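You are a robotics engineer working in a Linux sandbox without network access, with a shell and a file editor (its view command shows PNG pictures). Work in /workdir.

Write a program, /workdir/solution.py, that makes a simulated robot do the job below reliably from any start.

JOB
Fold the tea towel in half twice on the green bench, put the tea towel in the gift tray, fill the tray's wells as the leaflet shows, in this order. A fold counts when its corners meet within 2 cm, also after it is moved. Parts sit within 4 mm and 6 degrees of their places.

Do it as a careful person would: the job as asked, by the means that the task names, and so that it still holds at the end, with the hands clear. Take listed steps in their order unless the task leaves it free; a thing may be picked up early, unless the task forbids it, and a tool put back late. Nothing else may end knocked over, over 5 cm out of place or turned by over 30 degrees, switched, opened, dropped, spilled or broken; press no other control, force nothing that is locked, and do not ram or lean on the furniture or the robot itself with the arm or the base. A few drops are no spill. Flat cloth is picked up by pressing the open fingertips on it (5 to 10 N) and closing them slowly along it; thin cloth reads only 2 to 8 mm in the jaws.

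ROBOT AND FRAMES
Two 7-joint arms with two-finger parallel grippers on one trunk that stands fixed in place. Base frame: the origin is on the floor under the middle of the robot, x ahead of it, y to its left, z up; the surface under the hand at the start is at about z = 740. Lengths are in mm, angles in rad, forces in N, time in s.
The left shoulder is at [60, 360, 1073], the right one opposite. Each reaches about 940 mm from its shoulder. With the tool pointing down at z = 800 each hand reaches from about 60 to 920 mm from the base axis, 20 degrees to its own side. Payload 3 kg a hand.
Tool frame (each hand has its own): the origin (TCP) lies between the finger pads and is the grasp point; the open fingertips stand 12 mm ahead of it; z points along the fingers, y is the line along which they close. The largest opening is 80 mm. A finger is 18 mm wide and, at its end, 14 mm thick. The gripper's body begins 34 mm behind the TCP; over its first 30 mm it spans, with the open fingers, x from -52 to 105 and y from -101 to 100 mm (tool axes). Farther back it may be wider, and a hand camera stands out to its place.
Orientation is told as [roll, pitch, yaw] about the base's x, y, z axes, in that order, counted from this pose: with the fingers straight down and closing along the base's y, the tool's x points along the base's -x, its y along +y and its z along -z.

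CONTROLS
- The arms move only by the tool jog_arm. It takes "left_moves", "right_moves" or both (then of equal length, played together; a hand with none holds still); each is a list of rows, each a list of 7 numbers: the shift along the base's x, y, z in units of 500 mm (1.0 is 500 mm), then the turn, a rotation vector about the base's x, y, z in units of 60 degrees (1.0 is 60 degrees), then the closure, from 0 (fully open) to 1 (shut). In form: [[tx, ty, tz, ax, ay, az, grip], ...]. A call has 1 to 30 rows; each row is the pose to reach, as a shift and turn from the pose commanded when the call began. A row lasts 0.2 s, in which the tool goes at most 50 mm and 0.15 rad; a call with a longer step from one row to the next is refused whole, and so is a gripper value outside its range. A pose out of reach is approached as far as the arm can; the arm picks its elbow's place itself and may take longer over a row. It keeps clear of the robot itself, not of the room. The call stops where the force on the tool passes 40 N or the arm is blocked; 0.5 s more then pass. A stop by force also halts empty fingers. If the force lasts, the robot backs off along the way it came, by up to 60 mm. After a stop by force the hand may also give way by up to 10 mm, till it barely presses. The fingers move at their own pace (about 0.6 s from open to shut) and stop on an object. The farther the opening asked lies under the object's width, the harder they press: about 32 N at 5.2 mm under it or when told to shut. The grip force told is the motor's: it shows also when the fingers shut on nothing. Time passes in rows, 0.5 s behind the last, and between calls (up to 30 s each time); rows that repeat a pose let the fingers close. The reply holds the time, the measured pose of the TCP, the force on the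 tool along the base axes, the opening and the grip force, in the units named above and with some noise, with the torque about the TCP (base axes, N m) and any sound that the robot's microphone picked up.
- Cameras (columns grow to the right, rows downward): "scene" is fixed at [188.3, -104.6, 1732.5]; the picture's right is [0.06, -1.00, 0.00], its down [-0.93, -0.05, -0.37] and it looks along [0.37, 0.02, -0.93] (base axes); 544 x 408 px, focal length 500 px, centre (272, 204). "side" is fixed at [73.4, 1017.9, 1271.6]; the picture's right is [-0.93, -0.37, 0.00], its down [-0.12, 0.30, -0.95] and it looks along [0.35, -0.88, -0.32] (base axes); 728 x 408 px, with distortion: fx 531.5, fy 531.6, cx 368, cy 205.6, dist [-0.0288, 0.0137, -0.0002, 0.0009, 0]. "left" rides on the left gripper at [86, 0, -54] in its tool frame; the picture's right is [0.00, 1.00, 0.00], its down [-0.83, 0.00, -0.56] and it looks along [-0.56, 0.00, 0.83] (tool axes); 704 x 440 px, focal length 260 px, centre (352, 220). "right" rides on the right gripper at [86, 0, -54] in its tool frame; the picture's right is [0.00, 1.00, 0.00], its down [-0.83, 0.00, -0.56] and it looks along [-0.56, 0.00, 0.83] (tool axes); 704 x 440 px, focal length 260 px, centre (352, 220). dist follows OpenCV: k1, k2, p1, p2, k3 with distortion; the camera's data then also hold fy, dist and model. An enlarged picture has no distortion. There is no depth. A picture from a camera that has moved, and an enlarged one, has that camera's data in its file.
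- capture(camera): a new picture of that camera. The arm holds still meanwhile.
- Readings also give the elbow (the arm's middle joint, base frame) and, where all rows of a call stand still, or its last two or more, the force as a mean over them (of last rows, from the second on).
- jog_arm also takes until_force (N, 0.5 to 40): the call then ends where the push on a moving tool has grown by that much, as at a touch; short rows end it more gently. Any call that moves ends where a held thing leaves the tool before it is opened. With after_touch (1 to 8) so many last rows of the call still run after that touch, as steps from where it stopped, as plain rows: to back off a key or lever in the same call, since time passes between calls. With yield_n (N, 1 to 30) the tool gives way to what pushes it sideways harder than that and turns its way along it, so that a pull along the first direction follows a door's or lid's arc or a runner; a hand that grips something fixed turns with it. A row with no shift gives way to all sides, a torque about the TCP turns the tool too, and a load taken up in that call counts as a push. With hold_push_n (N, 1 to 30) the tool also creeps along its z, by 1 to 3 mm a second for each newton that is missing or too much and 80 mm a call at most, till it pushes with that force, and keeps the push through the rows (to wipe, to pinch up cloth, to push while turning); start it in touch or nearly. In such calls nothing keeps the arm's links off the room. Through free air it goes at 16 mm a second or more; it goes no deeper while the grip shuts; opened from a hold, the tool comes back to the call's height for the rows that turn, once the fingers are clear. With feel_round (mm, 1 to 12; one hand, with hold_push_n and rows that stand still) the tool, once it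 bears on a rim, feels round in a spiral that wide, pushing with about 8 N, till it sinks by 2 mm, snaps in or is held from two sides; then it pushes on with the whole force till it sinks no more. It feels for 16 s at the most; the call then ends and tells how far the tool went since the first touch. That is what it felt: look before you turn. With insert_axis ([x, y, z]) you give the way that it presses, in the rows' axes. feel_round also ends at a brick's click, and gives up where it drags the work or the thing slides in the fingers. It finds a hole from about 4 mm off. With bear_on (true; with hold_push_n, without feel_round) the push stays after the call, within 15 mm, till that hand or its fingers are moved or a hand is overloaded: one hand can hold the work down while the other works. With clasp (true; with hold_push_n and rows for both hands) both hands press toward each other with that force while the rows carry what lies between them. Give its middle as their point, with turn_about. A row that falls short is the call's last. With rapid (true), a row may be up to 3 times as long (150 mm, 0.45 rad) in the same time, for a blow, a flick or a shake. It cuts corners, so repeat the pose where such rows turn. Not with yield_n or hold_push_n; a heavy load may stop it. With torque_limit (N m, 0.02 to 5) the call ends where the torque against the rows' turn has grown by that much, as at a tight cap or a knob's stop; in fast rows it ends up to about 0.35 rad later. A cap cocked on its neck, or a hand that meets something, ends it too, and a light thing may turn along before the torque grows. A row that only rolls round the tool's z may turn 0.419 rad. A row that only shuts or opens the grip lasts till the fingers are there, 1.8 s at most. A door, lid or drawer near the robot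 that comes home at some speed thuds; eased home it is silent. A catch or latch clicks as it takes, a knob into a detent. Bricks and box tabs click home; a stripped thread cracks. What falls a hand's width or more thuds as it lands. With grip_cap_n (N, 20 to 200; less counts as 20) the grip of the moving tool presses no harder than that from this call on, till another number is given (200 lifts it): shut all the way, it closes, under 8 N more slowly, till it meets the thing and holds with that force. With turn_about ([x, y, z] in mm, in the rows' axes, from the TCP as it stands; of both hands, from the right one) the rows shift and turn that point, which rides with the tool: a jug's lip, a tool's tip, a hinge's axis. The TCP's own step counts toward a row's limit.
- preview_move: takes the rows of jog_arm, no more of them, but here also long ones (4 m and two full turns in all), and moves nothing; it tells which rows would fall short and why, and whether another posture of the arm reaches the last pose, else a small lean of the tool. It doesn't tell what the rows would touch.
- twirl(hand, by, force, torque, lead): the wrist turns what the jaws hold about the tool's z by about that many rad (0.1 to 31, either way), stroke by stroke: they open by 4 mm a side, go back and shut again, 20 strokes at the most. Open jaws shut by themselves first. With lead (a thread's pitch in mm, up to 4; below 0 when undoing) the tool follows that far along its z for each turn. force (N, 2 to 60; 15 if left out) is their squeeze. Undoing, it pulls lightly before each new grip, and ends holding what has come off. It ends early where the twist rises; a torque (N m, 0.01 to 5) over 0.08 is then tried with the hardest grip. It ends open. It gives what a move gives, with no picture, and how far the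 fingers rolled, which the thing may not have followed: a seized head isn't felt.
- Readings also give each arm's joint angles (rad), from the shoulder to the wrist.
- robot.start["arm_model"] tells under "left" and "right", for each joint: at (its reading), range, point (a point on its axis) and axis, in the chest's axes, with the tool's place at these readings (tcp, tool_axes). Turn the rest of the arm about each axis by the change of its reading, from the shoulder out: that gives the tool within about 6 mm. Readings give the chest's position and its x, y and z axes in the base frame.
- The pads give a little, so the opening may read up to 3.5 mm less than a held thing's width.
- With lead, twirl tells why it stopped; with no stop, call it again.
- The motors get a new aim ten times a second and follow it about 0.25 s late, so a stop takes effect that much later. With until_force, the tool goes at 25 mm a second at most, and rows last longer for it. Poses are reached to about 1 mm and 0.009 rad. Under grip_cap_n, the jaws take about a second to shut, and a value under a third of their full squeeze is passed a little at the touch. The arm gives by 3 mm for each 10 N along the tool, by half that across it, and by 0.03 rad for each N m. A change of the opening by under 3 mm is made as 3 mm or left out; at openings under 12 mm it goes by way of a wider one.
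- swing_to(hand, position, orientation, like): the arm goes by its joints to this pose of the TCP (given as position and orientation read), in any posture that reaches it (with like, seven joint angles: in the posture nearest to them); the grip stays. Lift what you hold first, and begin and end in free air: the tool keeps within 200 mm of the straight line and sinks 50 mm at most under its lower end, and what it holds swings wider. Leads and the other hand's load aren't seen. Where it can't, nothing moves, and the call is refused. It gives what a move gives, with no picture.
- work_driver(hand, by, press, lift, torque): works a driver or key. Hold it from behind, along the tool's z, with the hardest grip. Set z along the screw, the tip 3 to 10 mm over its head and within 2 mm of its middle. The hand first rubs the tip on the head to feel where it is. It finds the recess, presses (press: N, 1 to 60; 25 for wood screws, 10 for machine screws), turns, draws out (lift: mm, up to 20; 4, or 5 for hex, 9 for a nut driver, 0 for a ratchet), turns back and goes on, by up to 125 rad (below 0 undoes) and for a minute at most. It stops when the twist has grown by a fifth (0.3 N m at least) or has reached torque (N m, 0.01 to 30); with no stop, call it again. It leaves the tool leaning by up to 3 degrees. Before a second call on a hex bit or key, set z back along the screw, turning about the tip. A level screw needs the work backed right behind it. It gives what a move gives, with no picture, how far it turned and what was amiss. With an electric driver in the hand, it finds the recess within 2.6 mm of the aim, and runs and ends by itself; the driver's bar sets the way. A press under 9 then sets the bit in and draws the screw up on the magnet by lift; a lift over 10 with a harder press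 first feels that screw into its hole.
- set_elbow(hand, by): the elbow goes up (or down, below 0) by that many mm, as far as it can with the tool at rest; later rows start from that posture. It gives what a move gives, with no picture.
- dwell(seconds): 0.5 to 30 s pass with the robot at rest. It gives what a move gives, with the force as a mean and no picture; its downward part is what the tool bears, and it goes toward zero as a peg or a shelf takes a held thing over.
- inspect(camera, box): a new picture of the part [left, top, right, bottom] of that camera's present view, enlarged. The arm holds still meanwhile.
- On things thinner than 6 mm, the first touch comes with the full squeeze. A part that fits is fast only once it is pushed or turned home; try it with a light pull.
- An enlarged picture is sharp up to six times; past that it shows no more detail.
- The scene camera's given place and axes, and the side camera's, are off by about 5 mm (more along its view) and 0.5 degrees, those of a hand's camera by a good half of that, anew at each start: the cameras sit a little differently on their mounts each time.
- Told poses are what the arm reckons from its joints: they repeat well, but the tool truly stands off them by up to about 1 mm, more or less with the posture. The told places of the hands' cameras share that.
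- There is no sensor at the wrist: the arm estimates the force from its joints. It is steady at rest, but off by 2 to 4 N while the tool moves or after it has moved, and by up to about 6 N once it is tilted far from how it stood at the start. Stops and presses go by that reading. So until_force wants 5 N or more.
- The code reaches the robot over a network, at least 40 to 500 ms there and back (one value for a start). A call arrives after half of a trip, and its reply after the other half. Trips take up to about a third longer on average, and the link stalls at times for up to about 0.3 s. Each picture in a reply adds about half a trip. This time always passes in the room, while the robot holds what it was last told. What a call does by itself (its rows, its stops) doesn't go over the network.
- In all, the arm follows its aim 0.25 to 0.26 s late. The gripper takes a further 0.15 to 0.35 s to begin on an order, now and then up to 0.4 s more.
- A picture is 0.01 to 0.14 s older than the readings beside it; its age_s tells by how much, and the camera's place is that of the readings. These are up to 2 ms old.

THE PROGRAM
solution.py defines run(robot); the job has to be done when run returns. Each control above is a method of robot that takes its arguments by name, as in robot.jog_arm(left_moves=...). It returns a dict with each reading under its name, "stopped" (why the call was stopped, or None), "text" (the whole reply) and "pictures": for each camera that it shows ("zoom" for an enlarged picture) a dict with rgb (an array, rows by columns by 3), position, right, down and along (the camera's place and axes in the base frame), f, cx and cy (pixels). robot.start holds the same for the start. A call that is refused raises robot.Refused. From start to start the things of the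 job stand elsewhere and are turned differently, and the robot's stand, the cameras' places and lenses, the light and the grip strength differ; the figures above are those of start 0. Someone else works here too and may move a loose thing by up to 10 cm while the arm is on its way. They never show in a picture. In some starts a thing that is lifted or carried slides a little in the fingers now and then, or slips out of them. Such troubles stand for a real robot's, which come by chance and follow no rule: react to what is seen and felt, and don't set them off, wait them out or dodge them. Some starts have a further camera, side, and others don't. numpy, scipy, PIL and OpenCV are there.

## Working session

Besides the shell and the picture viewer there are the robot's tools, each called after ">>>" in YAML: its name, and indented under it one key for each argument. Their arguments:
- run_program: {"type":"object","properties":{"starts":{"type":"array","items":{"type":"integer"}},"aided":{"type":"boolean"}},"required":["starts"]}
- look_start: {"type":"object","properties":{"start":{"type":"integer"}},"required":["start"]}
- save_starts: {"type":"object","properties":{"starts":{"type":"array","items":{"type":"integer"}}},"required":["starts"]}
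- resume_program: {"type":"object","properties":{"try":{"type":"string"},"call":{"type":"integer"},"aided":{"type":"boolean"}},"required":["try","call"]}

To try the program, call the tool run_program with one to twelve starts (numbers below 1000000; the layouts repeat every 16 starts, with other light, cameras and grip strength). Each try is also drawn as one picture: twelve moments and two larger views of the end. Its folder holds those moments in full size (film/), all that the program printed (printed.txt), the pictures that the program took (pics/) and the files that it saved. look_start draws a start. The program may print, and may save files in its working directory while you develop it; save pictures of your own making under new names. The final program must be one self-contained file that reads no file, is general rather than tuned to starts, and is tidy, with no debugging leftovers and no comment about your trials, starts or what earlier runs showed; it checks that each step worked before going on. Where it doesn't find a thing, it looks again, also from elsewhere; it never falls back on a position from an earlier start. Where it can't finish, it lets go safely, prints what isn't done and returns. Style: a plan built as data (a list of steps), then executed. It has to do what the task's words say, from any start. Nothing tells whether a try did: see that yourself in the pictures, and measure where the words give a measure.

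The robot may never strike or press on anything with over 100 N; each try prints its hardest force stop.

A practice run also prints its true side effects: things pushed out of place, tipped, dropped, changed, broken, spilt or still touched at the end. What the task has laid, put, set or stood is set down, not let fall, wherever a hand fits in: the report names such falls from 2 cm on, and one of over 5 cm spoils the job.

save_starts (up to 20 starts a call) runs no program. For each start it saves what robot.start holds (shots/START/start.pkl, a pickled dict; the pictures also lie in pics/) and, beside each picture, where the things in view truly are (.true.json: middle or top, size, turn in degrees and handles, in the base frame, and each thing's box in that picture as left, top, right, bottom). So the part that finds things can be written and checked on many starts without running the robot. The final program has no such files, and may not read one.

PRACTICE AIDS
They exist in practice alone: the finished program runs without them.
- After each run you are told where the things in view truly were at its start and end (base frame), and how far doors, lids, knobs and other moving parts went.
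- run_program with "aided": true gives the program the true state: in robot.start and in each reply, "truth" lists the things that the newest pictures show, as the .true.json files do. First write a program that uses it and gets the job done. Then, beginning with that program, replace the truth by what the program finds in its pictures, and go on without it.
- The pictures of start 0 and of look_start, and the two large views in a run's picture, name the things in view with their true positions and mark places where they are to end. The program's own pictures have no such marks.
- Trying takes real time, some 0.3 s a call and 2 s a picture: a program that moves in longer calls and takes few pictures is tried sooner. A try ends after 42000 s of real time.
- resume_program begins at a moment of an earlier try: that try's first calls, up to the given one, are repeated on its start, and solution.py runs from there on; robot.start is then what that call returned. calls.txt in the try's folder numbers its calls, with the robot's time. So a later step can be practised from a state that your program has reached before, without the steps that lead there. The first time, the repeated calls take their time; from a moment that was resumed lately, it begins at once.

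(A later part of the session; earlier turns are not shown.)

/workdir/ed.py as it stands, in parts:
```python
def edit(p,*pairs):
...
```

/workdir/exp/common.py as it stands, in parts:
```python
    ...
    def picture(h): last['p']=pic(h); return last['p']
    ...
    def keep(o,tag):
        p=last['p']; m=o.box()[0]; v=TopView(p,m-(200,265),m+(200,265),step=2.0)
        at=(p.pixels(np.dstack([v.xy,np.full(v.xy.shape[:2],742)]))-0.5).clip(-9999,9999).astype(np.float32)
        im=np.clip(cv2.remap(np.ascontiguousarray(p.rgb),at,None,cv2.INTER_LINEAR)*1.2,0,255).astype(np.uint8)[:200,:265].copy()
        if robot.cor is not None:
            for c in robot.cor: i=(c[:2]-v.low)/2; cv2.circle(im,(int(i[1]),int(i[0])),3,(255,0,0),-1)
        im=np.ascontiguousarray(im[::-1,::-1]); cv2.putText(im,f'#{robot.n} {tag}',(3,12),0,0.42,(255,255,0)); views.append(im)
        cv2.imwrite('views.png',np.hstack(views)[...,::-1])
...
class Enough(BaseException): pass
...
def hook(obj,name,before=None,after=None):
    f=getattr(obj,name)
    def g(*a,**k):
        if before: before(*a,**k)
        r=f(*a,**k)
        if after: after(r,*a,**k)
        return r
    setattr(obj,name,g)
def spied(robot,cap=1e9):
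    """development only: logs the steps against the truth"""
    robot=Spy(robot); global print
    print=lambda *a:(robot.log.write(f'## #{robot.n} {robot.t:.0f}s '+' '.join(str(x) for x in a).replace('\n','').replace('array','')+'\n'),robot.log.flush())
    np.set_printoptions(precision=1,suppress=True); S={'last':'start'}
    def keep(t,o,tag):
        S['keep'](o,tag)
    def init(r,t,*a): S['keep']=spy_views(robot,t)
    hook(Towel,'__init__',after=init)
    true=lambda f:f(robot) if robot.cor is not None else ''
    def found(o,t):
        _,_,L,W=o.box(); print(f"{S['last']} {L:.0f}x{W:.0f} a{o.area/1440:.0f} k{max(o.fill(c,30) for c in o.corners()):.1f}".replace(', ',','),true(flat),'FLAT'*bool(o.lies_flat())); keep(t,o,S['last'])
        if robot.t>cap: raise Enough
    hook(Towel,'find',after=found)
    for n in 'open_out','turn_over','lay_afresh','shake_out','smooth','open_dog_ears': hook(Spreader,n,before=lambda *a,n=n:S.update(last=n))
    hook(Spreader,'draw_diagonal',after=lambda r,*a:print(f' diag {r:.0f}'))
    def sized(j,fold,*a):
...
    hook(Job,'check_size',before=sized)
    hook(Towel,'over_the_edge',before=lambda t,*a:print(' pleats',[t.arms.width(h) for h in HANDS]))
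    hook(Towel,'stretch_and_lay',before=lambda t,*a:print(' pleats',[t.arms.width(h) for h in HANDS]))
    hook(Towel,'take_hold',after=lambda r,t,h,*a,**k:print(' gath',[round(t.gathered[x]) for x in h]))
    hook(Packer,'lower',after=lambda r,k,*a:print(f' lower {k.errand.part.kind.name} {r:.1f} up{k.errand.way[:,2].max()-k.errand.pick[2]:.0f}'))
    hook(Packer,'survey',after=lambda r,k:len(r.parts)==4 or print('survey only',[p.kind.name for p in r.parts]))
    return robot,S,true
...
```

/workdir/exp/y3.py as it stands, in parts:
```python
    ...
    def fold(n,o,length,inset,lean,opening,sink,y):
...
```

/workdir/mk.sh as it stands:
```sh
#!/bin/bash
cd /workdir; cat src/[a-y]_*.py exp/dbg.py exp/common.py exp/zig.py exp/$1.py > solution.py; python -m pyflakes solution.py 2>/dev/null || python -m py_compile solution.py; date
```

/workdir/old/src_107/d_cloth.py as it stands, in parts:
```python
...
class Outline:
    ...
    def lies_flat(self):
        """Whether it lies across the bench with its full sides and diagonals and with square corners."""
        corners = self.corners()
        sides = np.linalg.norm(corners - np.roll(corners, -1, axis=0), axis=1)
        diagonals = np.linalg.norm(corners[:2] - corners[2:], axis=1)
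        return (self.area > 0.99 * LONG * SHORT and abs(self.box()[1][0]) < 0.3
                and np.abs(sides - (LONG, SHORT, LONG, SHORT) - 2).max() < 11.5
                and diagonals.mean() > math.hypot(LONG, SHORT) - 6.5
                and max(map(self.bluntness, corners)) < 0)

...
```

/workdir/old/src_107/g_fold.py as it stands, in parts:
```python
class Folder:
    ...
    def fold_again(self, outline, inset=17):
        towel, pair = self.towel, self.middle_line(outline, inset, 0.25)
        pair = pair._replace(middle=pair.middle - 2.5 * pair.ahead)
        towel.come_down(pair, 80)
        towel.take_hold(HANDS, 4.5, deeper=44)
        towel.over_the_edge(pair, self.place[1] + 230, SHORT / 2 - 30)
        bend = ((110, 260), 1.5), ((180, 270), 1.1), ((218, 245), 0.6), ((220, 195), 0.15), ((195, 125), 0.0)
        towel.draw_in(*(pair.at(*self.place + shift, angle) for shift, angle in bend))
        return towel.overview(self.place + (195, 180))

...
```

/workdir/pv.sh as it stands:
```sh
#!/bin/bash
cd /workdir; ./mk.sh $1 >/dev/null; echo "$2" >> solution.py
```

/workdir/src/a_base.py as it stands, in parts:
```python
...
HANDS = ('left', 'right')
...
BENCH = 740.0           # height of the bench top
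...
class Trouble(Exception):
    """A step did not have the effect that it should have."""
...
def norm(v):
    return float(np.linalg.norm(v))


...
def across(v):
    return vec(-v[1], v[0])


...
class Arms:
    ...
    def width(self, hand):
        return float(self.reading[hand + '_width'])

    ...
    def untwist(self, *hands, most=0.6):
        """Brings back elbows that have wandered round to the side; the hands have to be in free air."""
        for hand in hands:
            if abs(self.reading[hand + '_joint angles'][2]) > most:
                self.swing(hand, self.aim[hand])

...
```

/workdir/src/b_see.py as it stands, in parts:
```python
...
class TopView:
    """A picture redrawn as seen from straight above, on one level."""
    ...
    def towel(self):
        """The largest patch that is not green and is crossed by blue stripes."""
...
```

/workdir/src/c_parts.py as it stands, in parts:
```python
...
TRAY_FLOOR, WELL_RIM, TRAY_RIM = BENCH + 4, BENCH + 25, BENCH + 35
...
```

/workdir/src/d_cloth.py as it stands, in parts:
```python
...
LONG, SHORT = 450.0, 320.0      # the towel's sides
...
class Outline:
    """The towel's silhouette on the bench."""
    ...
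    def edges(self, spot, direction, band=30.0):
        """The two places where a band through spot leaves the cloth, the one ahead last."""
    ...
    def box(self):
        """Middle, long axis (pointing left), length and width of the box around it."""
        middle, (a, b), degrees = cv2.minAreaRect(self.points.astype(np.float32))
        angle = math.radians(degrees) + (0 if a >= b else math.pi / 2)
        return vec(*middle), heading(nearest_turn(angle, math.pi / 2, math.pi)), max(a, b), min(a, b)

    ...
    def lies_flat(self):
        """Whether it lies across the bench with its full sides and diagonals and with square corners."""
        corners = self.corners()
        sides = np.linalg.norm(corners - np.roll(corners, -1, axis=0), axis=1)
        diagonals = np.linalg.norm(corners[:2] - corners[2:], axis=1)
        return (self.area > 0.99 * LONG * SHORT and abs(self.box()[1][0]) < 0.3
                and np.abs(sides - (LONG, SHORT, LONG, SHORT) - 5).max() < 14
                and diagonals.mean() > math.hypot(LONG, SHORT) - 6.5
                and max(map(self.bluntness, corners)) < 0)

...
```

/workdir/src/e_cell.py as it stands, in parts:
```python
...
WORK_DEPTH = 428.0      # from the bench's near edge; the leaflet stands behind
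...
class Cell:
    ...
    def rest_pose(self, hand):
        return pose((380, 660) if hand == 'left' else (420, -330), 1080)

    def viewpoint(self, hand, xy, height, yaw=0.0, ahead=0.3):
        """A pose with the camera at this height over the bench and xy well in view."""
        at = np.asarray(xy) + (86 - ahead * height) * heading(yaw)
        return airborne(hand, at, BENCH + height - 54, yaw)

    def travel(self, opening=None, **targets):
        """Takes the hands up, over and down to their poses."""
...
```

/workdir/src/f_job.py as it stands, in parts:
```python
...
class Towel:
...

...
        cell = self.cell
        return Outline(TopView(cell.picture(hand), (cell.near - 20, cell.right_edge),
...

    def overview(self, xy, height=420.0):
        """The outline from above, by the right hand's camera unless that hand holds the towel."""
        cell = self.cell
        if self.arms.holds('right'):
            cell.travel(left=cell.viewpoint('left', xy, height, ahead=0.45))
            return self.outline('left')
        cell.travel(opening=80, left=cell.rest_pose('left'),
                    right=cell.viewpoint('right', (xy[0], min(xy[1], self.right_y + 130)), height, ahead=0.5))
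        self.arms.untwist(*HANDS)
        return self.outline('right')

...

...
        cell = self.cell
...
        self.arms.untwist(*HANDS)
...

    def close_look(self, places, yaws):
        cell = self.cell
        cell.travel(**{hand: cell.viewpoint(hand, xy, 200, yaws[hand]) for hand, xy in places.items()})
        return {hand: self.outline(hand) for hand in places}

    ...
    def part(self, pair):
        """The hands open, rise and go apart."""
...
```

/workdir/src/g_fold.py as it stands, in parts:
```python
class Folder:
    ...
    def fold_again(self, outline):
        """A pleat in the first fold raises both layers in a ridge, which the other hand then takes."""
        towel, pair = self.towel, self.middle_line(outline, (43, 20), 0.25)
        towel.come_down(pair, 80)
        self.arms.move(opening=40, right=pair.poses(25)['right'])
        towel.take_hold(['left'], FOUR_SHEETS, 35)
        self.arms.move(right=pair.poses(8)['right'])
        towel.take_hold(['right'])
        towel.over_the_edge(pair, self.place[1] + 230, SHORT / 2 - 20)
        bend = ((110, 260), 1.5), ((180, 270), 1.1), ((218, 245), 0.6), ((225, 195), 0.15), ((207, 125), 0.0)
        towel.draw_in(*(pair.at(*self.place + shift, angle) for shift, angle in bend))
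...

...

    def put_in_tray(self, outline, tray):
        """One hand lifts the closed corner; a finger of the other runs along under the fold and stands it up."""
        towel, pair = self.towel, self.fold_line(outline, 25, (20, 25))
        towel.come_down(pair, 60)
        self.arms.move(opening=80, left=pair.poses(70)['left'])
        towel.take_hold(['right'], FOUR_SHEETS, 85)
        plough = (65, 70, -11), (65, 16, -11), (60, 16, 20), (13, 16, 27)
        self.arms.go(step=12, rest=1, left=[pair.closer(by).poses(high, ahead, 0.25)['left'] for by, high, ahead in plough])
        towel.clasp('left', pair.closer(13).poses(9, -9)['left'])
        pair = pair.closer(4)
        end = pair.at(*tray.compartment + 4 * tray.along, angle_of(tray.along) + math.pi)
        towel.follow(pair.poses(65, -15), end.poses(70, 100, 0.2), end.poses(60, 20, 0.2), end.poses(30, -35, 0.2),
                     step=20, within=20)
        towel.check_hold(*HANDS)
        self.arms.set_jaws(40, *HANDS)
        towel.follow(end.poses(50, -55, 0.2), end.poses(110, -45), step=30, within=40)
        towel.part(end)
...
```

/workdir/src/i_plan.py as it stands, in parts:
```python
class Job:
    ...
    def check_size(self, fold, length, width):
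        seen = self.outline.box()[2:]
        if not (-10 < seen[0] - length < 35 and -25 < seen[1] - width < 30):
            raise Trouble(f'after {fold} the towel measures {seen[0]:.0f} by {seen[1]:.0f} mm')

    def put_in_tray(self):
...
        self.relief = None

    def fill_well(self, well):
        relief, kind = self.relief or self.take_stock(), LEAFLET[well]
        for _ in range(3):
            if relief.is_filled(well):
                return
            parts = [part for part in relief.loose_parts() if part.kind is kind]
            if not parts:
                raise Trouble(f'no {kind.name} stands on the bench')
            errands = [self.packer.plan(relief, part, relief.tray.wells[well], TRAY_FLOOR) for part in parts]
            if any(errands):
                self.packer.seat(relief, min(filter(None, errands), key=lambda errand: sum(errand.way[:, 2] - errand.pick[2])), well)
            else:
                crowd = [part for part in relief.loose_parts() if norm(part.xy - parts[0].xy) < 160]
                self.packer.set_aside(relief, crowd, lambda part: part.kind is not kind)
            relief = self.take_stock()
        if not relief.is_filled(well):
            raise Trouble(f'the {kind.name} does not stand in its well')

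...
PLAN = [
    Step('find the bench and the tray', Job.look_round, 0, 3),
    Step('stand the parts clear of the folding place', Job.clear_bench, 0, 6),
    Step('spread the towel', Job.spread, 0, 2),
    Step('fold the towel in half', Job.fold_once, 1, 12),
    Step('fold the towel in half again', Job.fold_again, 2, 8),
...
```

View /workdir/v/a.png

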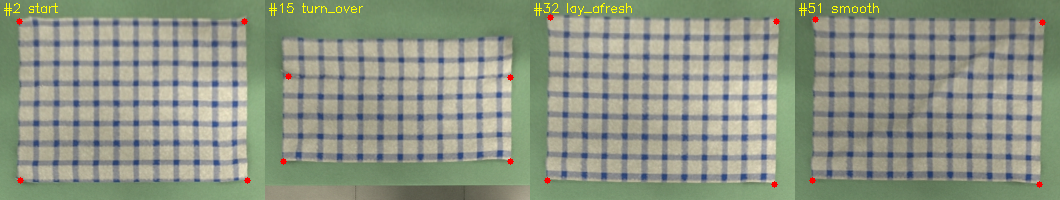

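```bash
cd /workdir && python - <<'E'
from ed import edit
edit('src/d_cloth.py',("(LONG, SHORT, LONG, SHORT) - 2).max() < 11.5","(LONG, SHORT, LONG, SHORT) - 5).max() < 14"))
edit('src/f_job.py',
(("    def outline(self, hand","    def overview"),
'''    def outline(self, hand, level=BENCH + 2, step=1.5):
        cell = self.cell
        return Outline(TopView(cell.picture(hand), (cell.near - 20, cell.right_edge),
                               (cell.near + WORK_DEPTH, cell.left_edge + 20), level, step))

'''),
("    def close_look(self",'''    def packet(self, xy, floor):
        """The outline of the twice folded towel, seen from straight above its fold."""
        cell = self.cell
        cell.travel(opening=80, left=cell.rest_pose('left'), right=cell.viewpoint('right', xy, 280, math.pi / 2, 0.45))
        self.arms.untwist(*HANDS)
        return self.outline('right', floor + 4, 1.0)

    def close_look(self'''))
edit('src/g_fold.py',("        return towel.overview(self.place + (195, 180))","        return towel.packet(self.place + (195, 180), BENCH)"),
("        towel.part(end)\n","        towel.part(end)\n        return towel.packet(tray.compartment, TRAY_FLOOR)\n"))
edit('src/i_plan.py',
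(("    def put_in_tray","    def fill_well"),'''    def put_in_tray(self):
        self.outline = self.folder.put_in_tray(self.towel.packet(self.outline.middle, BENCH), self.relief.tray)
        self.check_size('the move to the tray', LONG / 2, SHORT / 2)
        self.relief = None

'''))
edit('exp/common.py',(("    def sized(j","    hook(Job,'check_size'"),'''    def sized(j,fold,*a):
        S['last']=fold.split()[-1 if 'tray' in fold else 1]; o=j.outline; m,ax,L,W=o.box(); ax=ax*np.sign(ax[0]); ln=lambda p,d:round(norm(np.subtract(*o.edges(p,d,20))))
        try: more='' if 'first' in fold else f"w{ln(m-85*ax,across(ax))},{ln(m+85*ax,across(ax))} l{ln(m+55*across(ax),ax)},{ln(m-55*across(ax),ax)}"
        except Trouble: more='?'
        print(S['last'],f'{L:.0f}x{W:.0f}',more,true(gap),np.round(m-j.relief.tray.compartment) if 'tray' in fold else ''); keep(j.towel,j.outline,S['last'])
'''))
E
cat > exp/w1.py <<'E'
real_run=run
def run(robot):
    robot,S,true=spied(robot,PAR.get('cap',1300))
    hook(Towel,'clasp',after=lambda r,t,h,*a:print(' clasp',[t.arms.width(h) for h in HANDS]))
    def again(r,j):
        if robot.t<PAR.get('again',0): raise Trouble('again')
    act=PLAN[6].action
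    PLAN[6]=PLAN[6]._replace(action=lambda j:again(act(j),j))
    try: real_run(robot)
    except Enough: print('enough')
    except Exception: print('CRASH',traceback.format_exc()[-600:])
E
cat exp/m1.py | head -20; ./mk.sh m1 && timeout 500 python mock.py "[(510,330,300,430,0)]*7+[(510,330,324,455,0)]" 2>&1 | tail -15 | cut -c1-200
```

```text
def run(robot):
    robot,j,true=resumed(robot,330,-50); t,s=j.towel,j.spreader
    s.lay_afresh(t.find(),0); s.turn_over(t.find(),0); s.fetch(t.find(),1)
    j.spread()
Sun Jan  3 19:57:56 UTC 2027
Traceback (most recent call last):
  File "/workdir/mock.py", line 42, in <module>
    runpy.run_path('/workdir/solution.py')['run'](r); print('mock ok',r.t)
    ~~~~~~~~~~~~~~~~~~~~~~~~~~~~~~~~~~~~~~~~~~~~~^^^
  File "/workdir/solution.py", line 1754, in run
    s.lay_afresh(t.find(),0); s.turn_over(t.find(),0); s.fetch(t.find(),1)
                                                       ^^^^^^^
AttributeError: 'Spreader' object has no attribute 'fetch'
```

```bash
cd /workdir && sed -i 's/s.fetch(/s.shake_out(/' exp/m1.py && ./mk.sh m1 && timeout 500 python mock.py "[(510,330,300,430,0)]*7+[(510,330,324,455,0)]" 2>&1 | tail -4 | cut -c1-200; ./pv.sh w1 "PAR=dict(cap=1250,again=850)"; cp -r src old/src_120
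```

```text
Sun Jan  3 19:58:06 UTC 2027
mock ok 238.9
```

>>> run_program:
  starts: [72,73,74,75,76,77,78,79,80,81,82,84]
  aided: true

```text
start 72: the program ran to its end; ended at 1259 s after 479 calls; force stops 0; side effects: none; picture: runs/120_start72/film.png
truly, at the start (base frame, mm): tea towel middle [589.0, 253.0, 759.0], its own corners [[551.0, 177.0, 741.0], [627.0, 156.0, 741.0], [574.0, 331.0, 741.0], [508.0, 360.0, 741.0]], 26% lying open; green bench top [745.0, 0.0, 740.0], turned 90.0 degrees; gift tray top [550.0, -243.0, 744.0], turned 90.0 degrees; copper cup middle [661.0, -60.0, 770.0], turned 137.0 degrees; copper cup middle [758.0, -225.0, 770.0], turned -139.0 degrees; tea tin middle [805.0, -10.0, 775.0], turned 116.0 degrees; pocket flask middle [778.0, -418.0, 820.0], turned 134.0 degrees; gift tray middle [550.0, -280.0, 757.0], turned -90.0 degrees
truly, at the end (base frame, mm): tea towel middle [482.0, 214.0, 747.0], its own corners [[381.0, 463.0, 758.0], [667.0, 345.0, 751.0], [456.0, -10.0, 741.0], [532.0, 100.0, 753.0]], 54% lying open; green bench top [745.0, 0.0, 740.0], turned 90.0 degrees; gift tray top [550.0, -243.0, 744.0], turned 90.0 degrees; copper cup middle [558.0, -566.0, 770.0], turned 139.0 degrees; copper cup middle [758.0, -225.0, 770.0], turned -139.0 degrees; tea tin middle [647.0, -566.0, 775.0], turned 118.0 degrees; pocket flask middle [437.0, -567.0, 820.0], turned 133.0 degrees

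start 73: the program ran to its end; ended at 1269 s after 443 calls; force stops 0; side effects: none; picture: runs/120_start73/film.png
truly, at the start (base frame, mm): tea towel middle [618.0, 42.0, 757.0], its own corners [[529.0, 1.0, 741.0], [578.0, -72.0, 741.0], [660.0, 151.0, 741.0], [642.0, 190.0, 741.0]], 26% lying open; green bench top [795.0, -100.0, 740.0], turned 90.0 degrees; gift tray top [600.0, -343.0, 744.0], turned 90.0 degrees; copper cup middle [803.0, -202.0, 770.0], turned -45.0 degrees; copper cup middle [733.0, -113.0, 770.0], turned -43.0 degrees; tea tin middle [883.0, -505.0, 775.0], turned 59.0 degrees; pocket flask middle [805.0, -439.0, 820.0], turned 115.0 degrees
truly, at the end (base frame, mm): tea towel middle [613.0, 193.0, 741.0], its own corners [[778.0, -31.0, 745.0], [453.0, -34.0, 741.0], [449.0, 420.0, 741.0], [776.0, 419.0, 744.0]], 100% lying open; green bench top [795.0, -100.0, 740.0], turned 90.0 degrees; gift tray top [600.0, -343.0, 744.0], turned 90.0 degrees; copper cup middle [695.0, -666.0, 770.0], turned -43.0 degrees; copper cup middle [544.0, -591.0, 770.0], turned -43.0 degrees; tea tin middle [604.0, -666.0, 775.0], turned 80.0 degrees; pocket flask middle [485.0, -667.0, 820.0], turned 114.0 degrees

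start 74: the program ran to its end; ended at 1192 s after 511 calls; force stops 0; side effects: none; picture: runs/120_start74/film.png
truly, at the start (base frame, mm): tea towel middle [442.0, 311.0, 760.0], its own corners [[369.0, 253.0, 741.0], [430.0, 189.0, 743.0], [471.0, 426.0, 741.0], [377.0, 399.0, 741.0]], 25% lying open; green bench top [645.0, 100.0, 740.0], turned 90.0 degrees; gift tray top [450.0, -143.0, 744.0], turned 90.0 degrees; copper cup middle [710.0, -24.0, 770.0], turned 68.0 degrees; copper cup middle [703.0, -132.0, 770.0], turned 119.0 degrees; tea tin middle [498.0, 55.0, 775.0], turned 158.0 degrees; pocket flask middle [541.0, 152.0, 820.0], turned -77.0 degrees; gift tray middle [450.0, -180.0, 757.0], turned -90.0 degrees; gift leaflet middle [871.0, 0.0, 873.0], turned -91.0 degrees
truly, at the end (base frame, mm): tea towel middle [452.0, -142.0, 750.0], its own corners [[349.0, -65.0, 747.0], [339.0, -67.0, 751.0], [337.0, -66.0, 753.0], [350.0, -70.0, 745.0]], 25% lying open; green bench top [645.0, 100.0, 740.0], turned 90.0 degrees; gift tray top [450.0, -143.0, 744.0], turned 90.0 degrees; copper cup middle [417.0, -282.0, 774.0], turned 74.0 degrees; copper cup middle [349.0, -281.0, 774.0], turned 121.0 degrees; tea tin middle [484.0, -282.0, 779.0], turned 165.0 degrees; pocket flask middle [552.0, -282.0, 824.0], turned -81.0 degrees; gift tray middle [450.0, -180.0, 757.0], turned -90.0 degrees

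start 75: the program ran to its end; ended at 1370 s after 527 calls; force stops 0; side effects: none; picture: runs/120_start75/film.png
truly, at the start (base frame, mm): tea towel middle [606.0, 225.0, 758.0], its own corners [[545.0, 158.0, 741.0], [632.0, 135.0, 741.0], [597.0, 332.0, 741.0], [502.0, 306.0, 742.0]], 28% lying open; green bench top [795.0, -50.0, 740.0], turned 90.0 degrees; gift tray top [600.0, -293.0, 744.0], turned 90.0 degrees; copper cup middle [757.0, -24.0, 770.0], turned 55.0 degrees; copper cup middle [896.0, -395.0, 770.0], turned 104.0 degrees; tea tin middle [797.0, -207.0, 775.0], turned 108.0 degrees; pocket flask middle [798.0, -325.0, 820.0], turned 95.0 degrees
truly, at the end (base frame, mm): tea towel middle [653.0, 38.0, 746.0], its own corners [[680.0, 142.0, 752.0], [606.0, 189.0, 750.0], [496.0, 110.0, 741.0], [593.0, 92.0, 754.0]], 34% lying open; green bench top [795.0, -50.0, 740.0], turned 90.0 degrees; gift tray top [600.0, -293.0, 744.0], turned 90.0 degrees; copper cup middle [699.0, -612.0, 770.0], turned 53.0 degrees; copper cup middle [896.0, -395.0, 770.0], turned 104.0 degrees; tea tin middle [609.0, -611.0, 775.0], turned 107.0 degrees; pocket flask middle [488.0, -612.0, 820.0], turned 96.0 degrees

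start 76: the program ran to its end; ended at 1254 s after 516 calls; force stops 1, the hardest at 57 N; side effects: none; picture: runs/120_start76/film.png
truly, at the start (base frame, mm): tea towel middle [414.0, 227.0, 755.0], its own corners [[376.0, 155.0, 741.0], [448.0, 114.0, 745.0], [373.0, 339.0, 741.0], [305.0, 349.0, 741.0]], 30% lying open; green bench top [645.0, 0.0, 740.0], turned 90.0 degrees; gift tray top [450.0, -243.0, 744.0], turned 90.0 degrees; copper cup middle [716.0, -53.0, 770.0], turned -96.0 degrees; copper cup middle [708.0, -138.0, 770.0], turned 49.0 degrees; tea tin middle [730.0, -265.0, 775.0], turned 8.0 degrees; pocket flask middle [619.0, -82.0, 820.0], turned 153.0 degrees; gift tray middle [450.0, -280.0, 757.0], turned -90.0 degrees; gift leaflet middle [900.0, -50.0, 873.0], turned -90.0 degrees
truly, at the end (base frame, mm): tea towel middle [495.0, -200.0, 758.0], its own corners [[465.0, -88.0, 769.0], [464.0, -91.0, 741.0], [468.0, -93.0, 742.0], [472.0, -92.0, 758.0]], 21% lying open; green bench top [645.0, 0.0, 740.0], turned 90.0 degrees; gift tray top [450.0, -243.0, 744.0], turned 90.0 degrees; copper cup middle [644.0, -563.0, 770.0], turned -95.0 degrees; copper cup middle [434.0, -563.0, 770.0], turned 31.0 degrees; tea tin middle [344.0, -563.0, 775.0], turned 10.0 degrees; pocket flask middle [525.0, -563.0, 820.0], turned 154.0 degrees

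start 77: the program ran to its end; ended at 1306 s after 548 calls; force stops 0; side effects: none; picture: runs/120_start77/film.png
truly, at the start (base frame, mm): tea towel middle [535.0, 164.0, 758.0], its own corners [[487.0, 84.0, 741.0], [578.0, 65.0, 742.0], [505.0, 246.0, 741.0], [397.0, 157.0, 743.0]], 27% lying open; green bench top [695.0, -50.0, 740.0], turned 90.0 degrees; gift tray top [500.0, -293.0, 744.0], turned 90.0 degrees; copper cup middle [558.0, -52.0, 770.0], turned 6.0 degrees; copper cup middle [664.0, -107.0, 770.0], turned -70.0 degrees; tea tin middle [743.0, -363.0, 775.0], turned -110.0 degrees; pocket flask middle [721.0, -209.0, 820.0], turned -83.0 degrees; gift tray middle [500.0, -330.0, 757.0], turned -90.0 degrees
truly, at the end (base frame, mm): tea towel middle [495.0, -290.0, 749.0], its own corners [[373.0, -231.0, 749.0], [382.0, -241.0, 746.0], [383.0, -227.0, 746.0], [376.0, -229.0, 747.0]], 25% lying open; green bench top [695.0, -50.0, 740.0], turned 90.0 degrees; gift tray top [501.0, -293.0, 744.0], turned 90.0 degrees; copper cup middle [399.0, -433.0, 774.0], turned 3.0 degrees; copper cup middle [468.0, -432.0, 774.0], turned -75.0 degrees; tea tin middle [535.0, -433.0, 779.0], turned -108.0 degrees; pocket flask middle [602.0, -432.0, 824.0], turned -79.0 degrees; gift tray middle [501.0, -330.0, 757.0], turned -90.0 degrees

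start 78: the program ran to its end; ended at 1259 s after 482 calls; force stops 0; side effects: none; picture: runs/120_start78/film.png
truly, at the start (base frame, mm): tea towel middle [537.0, 359.0, 759.0], its own corners [[463.0, 284.0, 741.0], [571.0, 268.0, 741.0], [516.0, 459.0, 744.0], [419.0, 413.0, 741.0]], 31% lying open; green bench top [745.0, 100.0, 740.0], turned 90.0 degrees; gift tray top [550.0, -143.0, 744.0], turned 90.0 degrees; copper cup middle [614.0, 73.0, 770.0], turned -106.0 degrees; copper cup middle [794.0, 39.0, 770.0], turned -26.0 degrees; tea tin middle [756.0, -54.0, 775.0], turned 26.0 degrees; pocket flask middle [774.0, -317.0, 820.0], turned 109.0 degrees; gift tray middle [550.0, -180.0, 757.0], turned -90.0 degrees
truly, at the end (base frame, mm): tea towel middle [581.0, 276.0, 741.0], its own corners [[423.0, 51.0, 746.0], [746.0, 49.0, 741.0], [746.0, 505.0, 741.0], [419.0, 502.0, 741.0]], 100% lying open; green bench top [745.0, 100.0, 740.0], turned 90.0 degrees; gift tray top [550.0, -143.0, 744.0], turned 90.0 degrees; copper cup middle [746.0, -473.0, 770.0], turned -103.0 degrees; copper cup middle [653.0, -472.0, 770.0], turned -23.0 degrees; tea tin middle [565.0, -471.0, 775.0], turned 24.0 degrees; pocket flask middle [445.0, -471.0, 820.0], turned 107.0 degrees

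start 79: the program ran to its end; ended at 1191 s after 510 calls; force stops 0; side effects: none; picture: runs/120_start79/film.png
truly, at the start (base frame, mm): tea towel middle [606.0, 340.0, 758.0], its own corners [[534.0, 269.0, 741.0], [620.0, 225.0, 742.0], [624.0, 463.0, 741.0], [576.0, 510.0, 741.0]], 26% lying open; green bench top [695.0, 100.0, 740.0], turned 90.0 degrees; gift tray top [500.0, -143.0, 744.0], turned 90.0 degrees; copper cup middle [704.0, -74.0, 770.0], turned -81.0 degrees; copper cup middle [662.0, 34.0, 770.0], turned -51.0 degrees; tea tin middle [755.0, -294.0, 775.0], turned 1.0 degrees; pocket flask middle [725.0, -218.0, 820.0], turned -85.0 degrees; gift tray middle [500.0, -180.0, 757.0], turned -90.0 degrees
truly, at the end (base frame, mm): tea towel middle [500.0, -136.0, 749.0], its own corners [[390.0, -69.0, 762.0], [391.0, -75.0, 745.0], [390.0, -65.0, 745.0], [389.0, -64.0, 747.0]], 25% lying open; green bench top [695.0, 100.0, 740.0], turned 90.0 degrees; gift tray top [500.0, -143.0, 744.0], turned 90.0 degrees; copper cup middle [467.0, -281.0, 774.0], turned -80.0 degrees; copper cup middle [399.0, -281.0, 774.0], turned -54.0 degrees; tea tin middle [535.0, -282.0, 779.0], turned 17.0 degrees; pocket flask middle [603.0, -283.0, 824.0], turned -83.0 degrees; gift tray middle [500.0, -180.0, 757.0], turned -90.0 degrees

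start 80: the program ran to its end; ended at 1590 s after 656 calls; force stops 0; side effects: none; picture: runs/120_start80/film.png
truly, at the start (base frame, mm): tea towel middle [498.0, 166.0, 758.0], its own corners [[425.0, 120.0, 741.0], [477.0, 52.0, 741.0], [504.0, 241.0, 741.0], [437.0, 270.0, 742.0]], 26% lying open; green bench top [695.0, -50.0, 740.0], turned 90.0 degrees; gift tray top [500.0, -293.0, 744.0], turned 90.0 degrees; copper cup middle [760.0, -293.0, 770.0], turned -135.0 degrees; copper cup middle [707.0, -94.0, 770.0], turned 84.0 degrees; tea tin middle [729.0, -210.0, 775.0], turned -135.0 degrees; pocket flask middle [740.0, -417.0, 820.0], turned -178.0 degrees; gift tray middle [500.0, -330.0, 757.0], turned -90.0 degrees
truly, at the end (base frame, mm): tea towel middle [497.0, -295.0, 751.0], its own corners [[391.0, -220.0, 745.0], [386.0, -259.0, 757.0], [371.0, -246.0, 750.0], [394.0, -239.0, 763.0]], 25% lying open; green bench top [695.0, -50.0, 740.0], turned 90.0 degrees; gift tray top [500.0, -293.0, 744.0], turned 90.0 degrees; copper cup middle [398.0, -433.0, 774.0], turned -136.0 degrees; copper cup middle [466.0, -431.0, 774.0], turned 79.0 degrees; tea tin middle [534.0, -432.0, 779.0], turned -140.0 degrees; pocket flask middle [601.0, -432.0, 824.0], turned -175.0 degrees; gift tray middle [500.0, -330.0, 757.0], turned -90.0 degrees

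start 81: the program ran to its end; ended at 1415 s after 572 calls; force stops 1, the hardest at 55 N; side effects: none; picture: runs/120_start81/film.png
truly, at the start (base frame, mm): tea towel middle [582.0, 227.0, 761.0], its own corners [[524.0, 174.0, 741.0], [620.0, 85.0, 760.0], [581.0, 300.0, 741.0], [516.0, 327.0, 741.0]], 23% lying open; green bench top [695.0, 50.0, 740.0], turned 90.0 degrees; gift tray top [500.0, -193.0, 744.0], turned 90.0 degrees; copper cup middle [716.0, -289.0, 770.0], turned -160.0 degrees; copper cup middle [691.0, -25.0, 770.0], turned 61.0 degrees; tea tin middle [722.0, -112.0, 775.0], turned 131.0 degrees; pocket flask middle [613.0, 61.0, 820.0], turned 61.0 degrees; gift tray middle [500.0, -230.0, 757.0], turned -90.0 degrees
truly, at the end (base frame, mm): tea towel middle [574.0, 307.0, 744.0], its own corners [[445.0, 538.0, 741.0], [698.0, 505.0, 747.0], [681.0, 78.0, 741.0], [438.0, 95.0, 754.0]], 80% lying open; green bench top [695.0, 50.0, 740.0], turned 90.0 degrees; gift tray top [500.0, -193.0, 744.0], turned 90.0 degrees; copper cup middle [716.0, -289.0, 770.0], turned -160.0 degrees; copper cup middle [479.0, -514.0, 770.0], turned 58.0 degrees; tea tin middle [388.0, -515.0, 775.0], turned 131.0 degrees; pocket flask middle [568.0, -516.0, 820.0], turned 59.0 degrees

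start 82: the program ran to its end; ended at 1256 s after 423 calls; force stops 0; side effects: none; picture: runs/120_start82/film.png
truly, at the start (base frame, mm): tea towel middle [666.0, 248.0, 759.0], its own corners [[600.0, 189.0, 741.0], [662.0, 140.0, 741.0], [646.0, 372.0, 741.0], [665.0, 402.0, 741.0]], 25% lying open; green bench top [795.0, 50.0, 740.0], turned 90.0 degrees; gift tray top [600.0, -193.0, 744.0], turned 90.0 degrees; copper cup middle [806.0, -86.0, 770.0], turned -12.0 degrees; copper cup middle [777.0, 85.0, 770.0], turned -46.0 degrees; tea tin middle [791.0, -182.0, 775.0], turned -96.0 degrees; pocket flask middle [907.0, -266.0, 820.0], turned -160.0 degrees; gift tray middle [600.0, -230.0, 757.0], turned -90.0 degrees
truly, at the end (base frame, mm): tea towel middle [614.0, 215.0, 742.0], its own corners [[777.0, 443.0, 745.0], [452.0, 440.0, 741.0], [455.0, -10.0, 747.0], [779.0, -10.0, 741.0]], 99% lying open; green bench top [795.0, 50.0, 740.0], turned 90.0 degrees; gift tray top [600.0, -193.0, 744.0], turned 90.0 degrees; copper cup middle [576.0, -514.0, 770.0], turned -16.0 degrees; copper cup middle [666.0, -514.0, 770.0], turned -47.0 degrees; tea tin middle [485.0, -514.0, 775.0], turned -95.0 degrees; pocket flask middle [907.0, -266.0, 820.0], turned -160.0 degrees

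start 84: the program ran to its end; ended at 1326 s after 507 calls; force stops 0; side effects: none; picture: runs/120_start84/film.png
truly, at the start (base frame, mm): tea towel middle [423.0, 206.0, 757.0], its own corners [[384.0, 122.0, 741.0], [470.0, 91.0, 741.0], [375.0, 312.0, 741.0], [327.0, 231.0, 748.0]], 29% lying open; green bench top [595.0, 50.0, 740.0], turned 90.0 degrees; gift tray top [400.0, -193.0, 744.0], turned 90.0 degrees; copper cup middle [655.0, -164.0, 770.0], turned 138.0 degrees; copper cup middle [638.0, 12.0, 770.0], turned -98.0 degrees; tea tin middle [488.0, -8.0, 775.0], turned 15.0 degrees; pocket flask middle [665.0, -290.0, 820.0], turned -115.0 degrees; gift tray middle [400.0, -230.0, 757.0], turned -90.0 degrees; gift leaflet middle [842.0, -63.0, 873.0], turned -93.0 degrees
truly, at the end (base frame, mm): tea towel middle [534.0, 364.0, 751.0], its own corners [[635.0, 117.0, 753.0], [457.0, 267.0, 749.0], [646.0, 604.0, 748.0], [470.0, 454.0, 741.0]], 38% lying open; green bench top [595.0, 50.0, 740.0], turned 90.0 degrees; gift tray top [400.0, -193.0, 744.0], turned 90.0 degrees; copper cup middle [655.0, -164.0, 770.0], turned 138.0 degrees; copper cup middle [448.0, -515.0, 770.0], turned -96.0 degrees; tea tin middle [350.0, -515.0, 775.0], turned 1.0 degrees; pocket flask middle [665.0, -290.0, 820.0], turned -115.0 degrees
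```

```bash
cd /workdir; ls; cat lg.sh; cat fs.sh; wc -l src/*
```

```text
__pycache__
circ.py
cl.py
common.py
cv_.py
cz.py
data
dev.py
ed.py
exp
fk.py
fl.py
fs.sh
k2.py
kin.py
lay.py
lg.sh
lk.py
lk2.py
ln.sh
mk.sh
mock.py
old
pics
pl.py
pv.sh
raw.py
runs
sh.py
shots
show.sh
solution.py
src
start0
th.py
tp.py
tq.py
tq2.py
tv.py
tw.py
two.sh
up.py
v
views.py
zm.py
#!/bin/bash
# lg.sh run [starts...]
cd /workdir; r=$1; shift; ds=$(ls -d runs/${r}_start*); [ $# -gt 0 ] && ds=$(for s in "$@"; do echo runs/${r}_start$s; done)
for d in $ds; do echo "= ${d##*start}"; grep '^##' $d/log.txt | cut -c4-${W:-150} | sed -e 's/While spreading the towel: /! /; s/the towel //; s/lay_afresh/LAY/; s/turn_over/TURN/; s/open_out/OPEN/' | awk '/ diag /{d=d" d"$4;next} / pleats \[/{d=d" p"$4$5;next} / gath /{d=d" g"$4$5;next} {sub(/ [0-9]+s/,"");print $0 d; d=""}'; done
#!/bin/bash
# fs.sh run : hard force stops
for d in runs/$1_start*; do grep -E 'passed its limit' $d/log.txt | grep -v '^##' | sed -E 's/jog_arm //; s/stopped in row ([0-9]+) \(([lr])[a-z]* hand\): /!\1\2 /; s/the force on the tool passed its limit at //; s/\(the readings[^|]*//; s/; the commanded[^|]*//' | cut -c1-${W:-230} | head -${N:-4} | sed "s/^/${d##*start}: /"; done
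  225 src/a_base.py
  141 src/b_see.py
  117 src/c_parts.py
  115 src/d_cloth.py
   56 src/e_cell.py
  511 src/f_job.py
   65 src/g_fold.py
  220 src/h_pack.py
  117 src/i_plan.py
 1567 total
```

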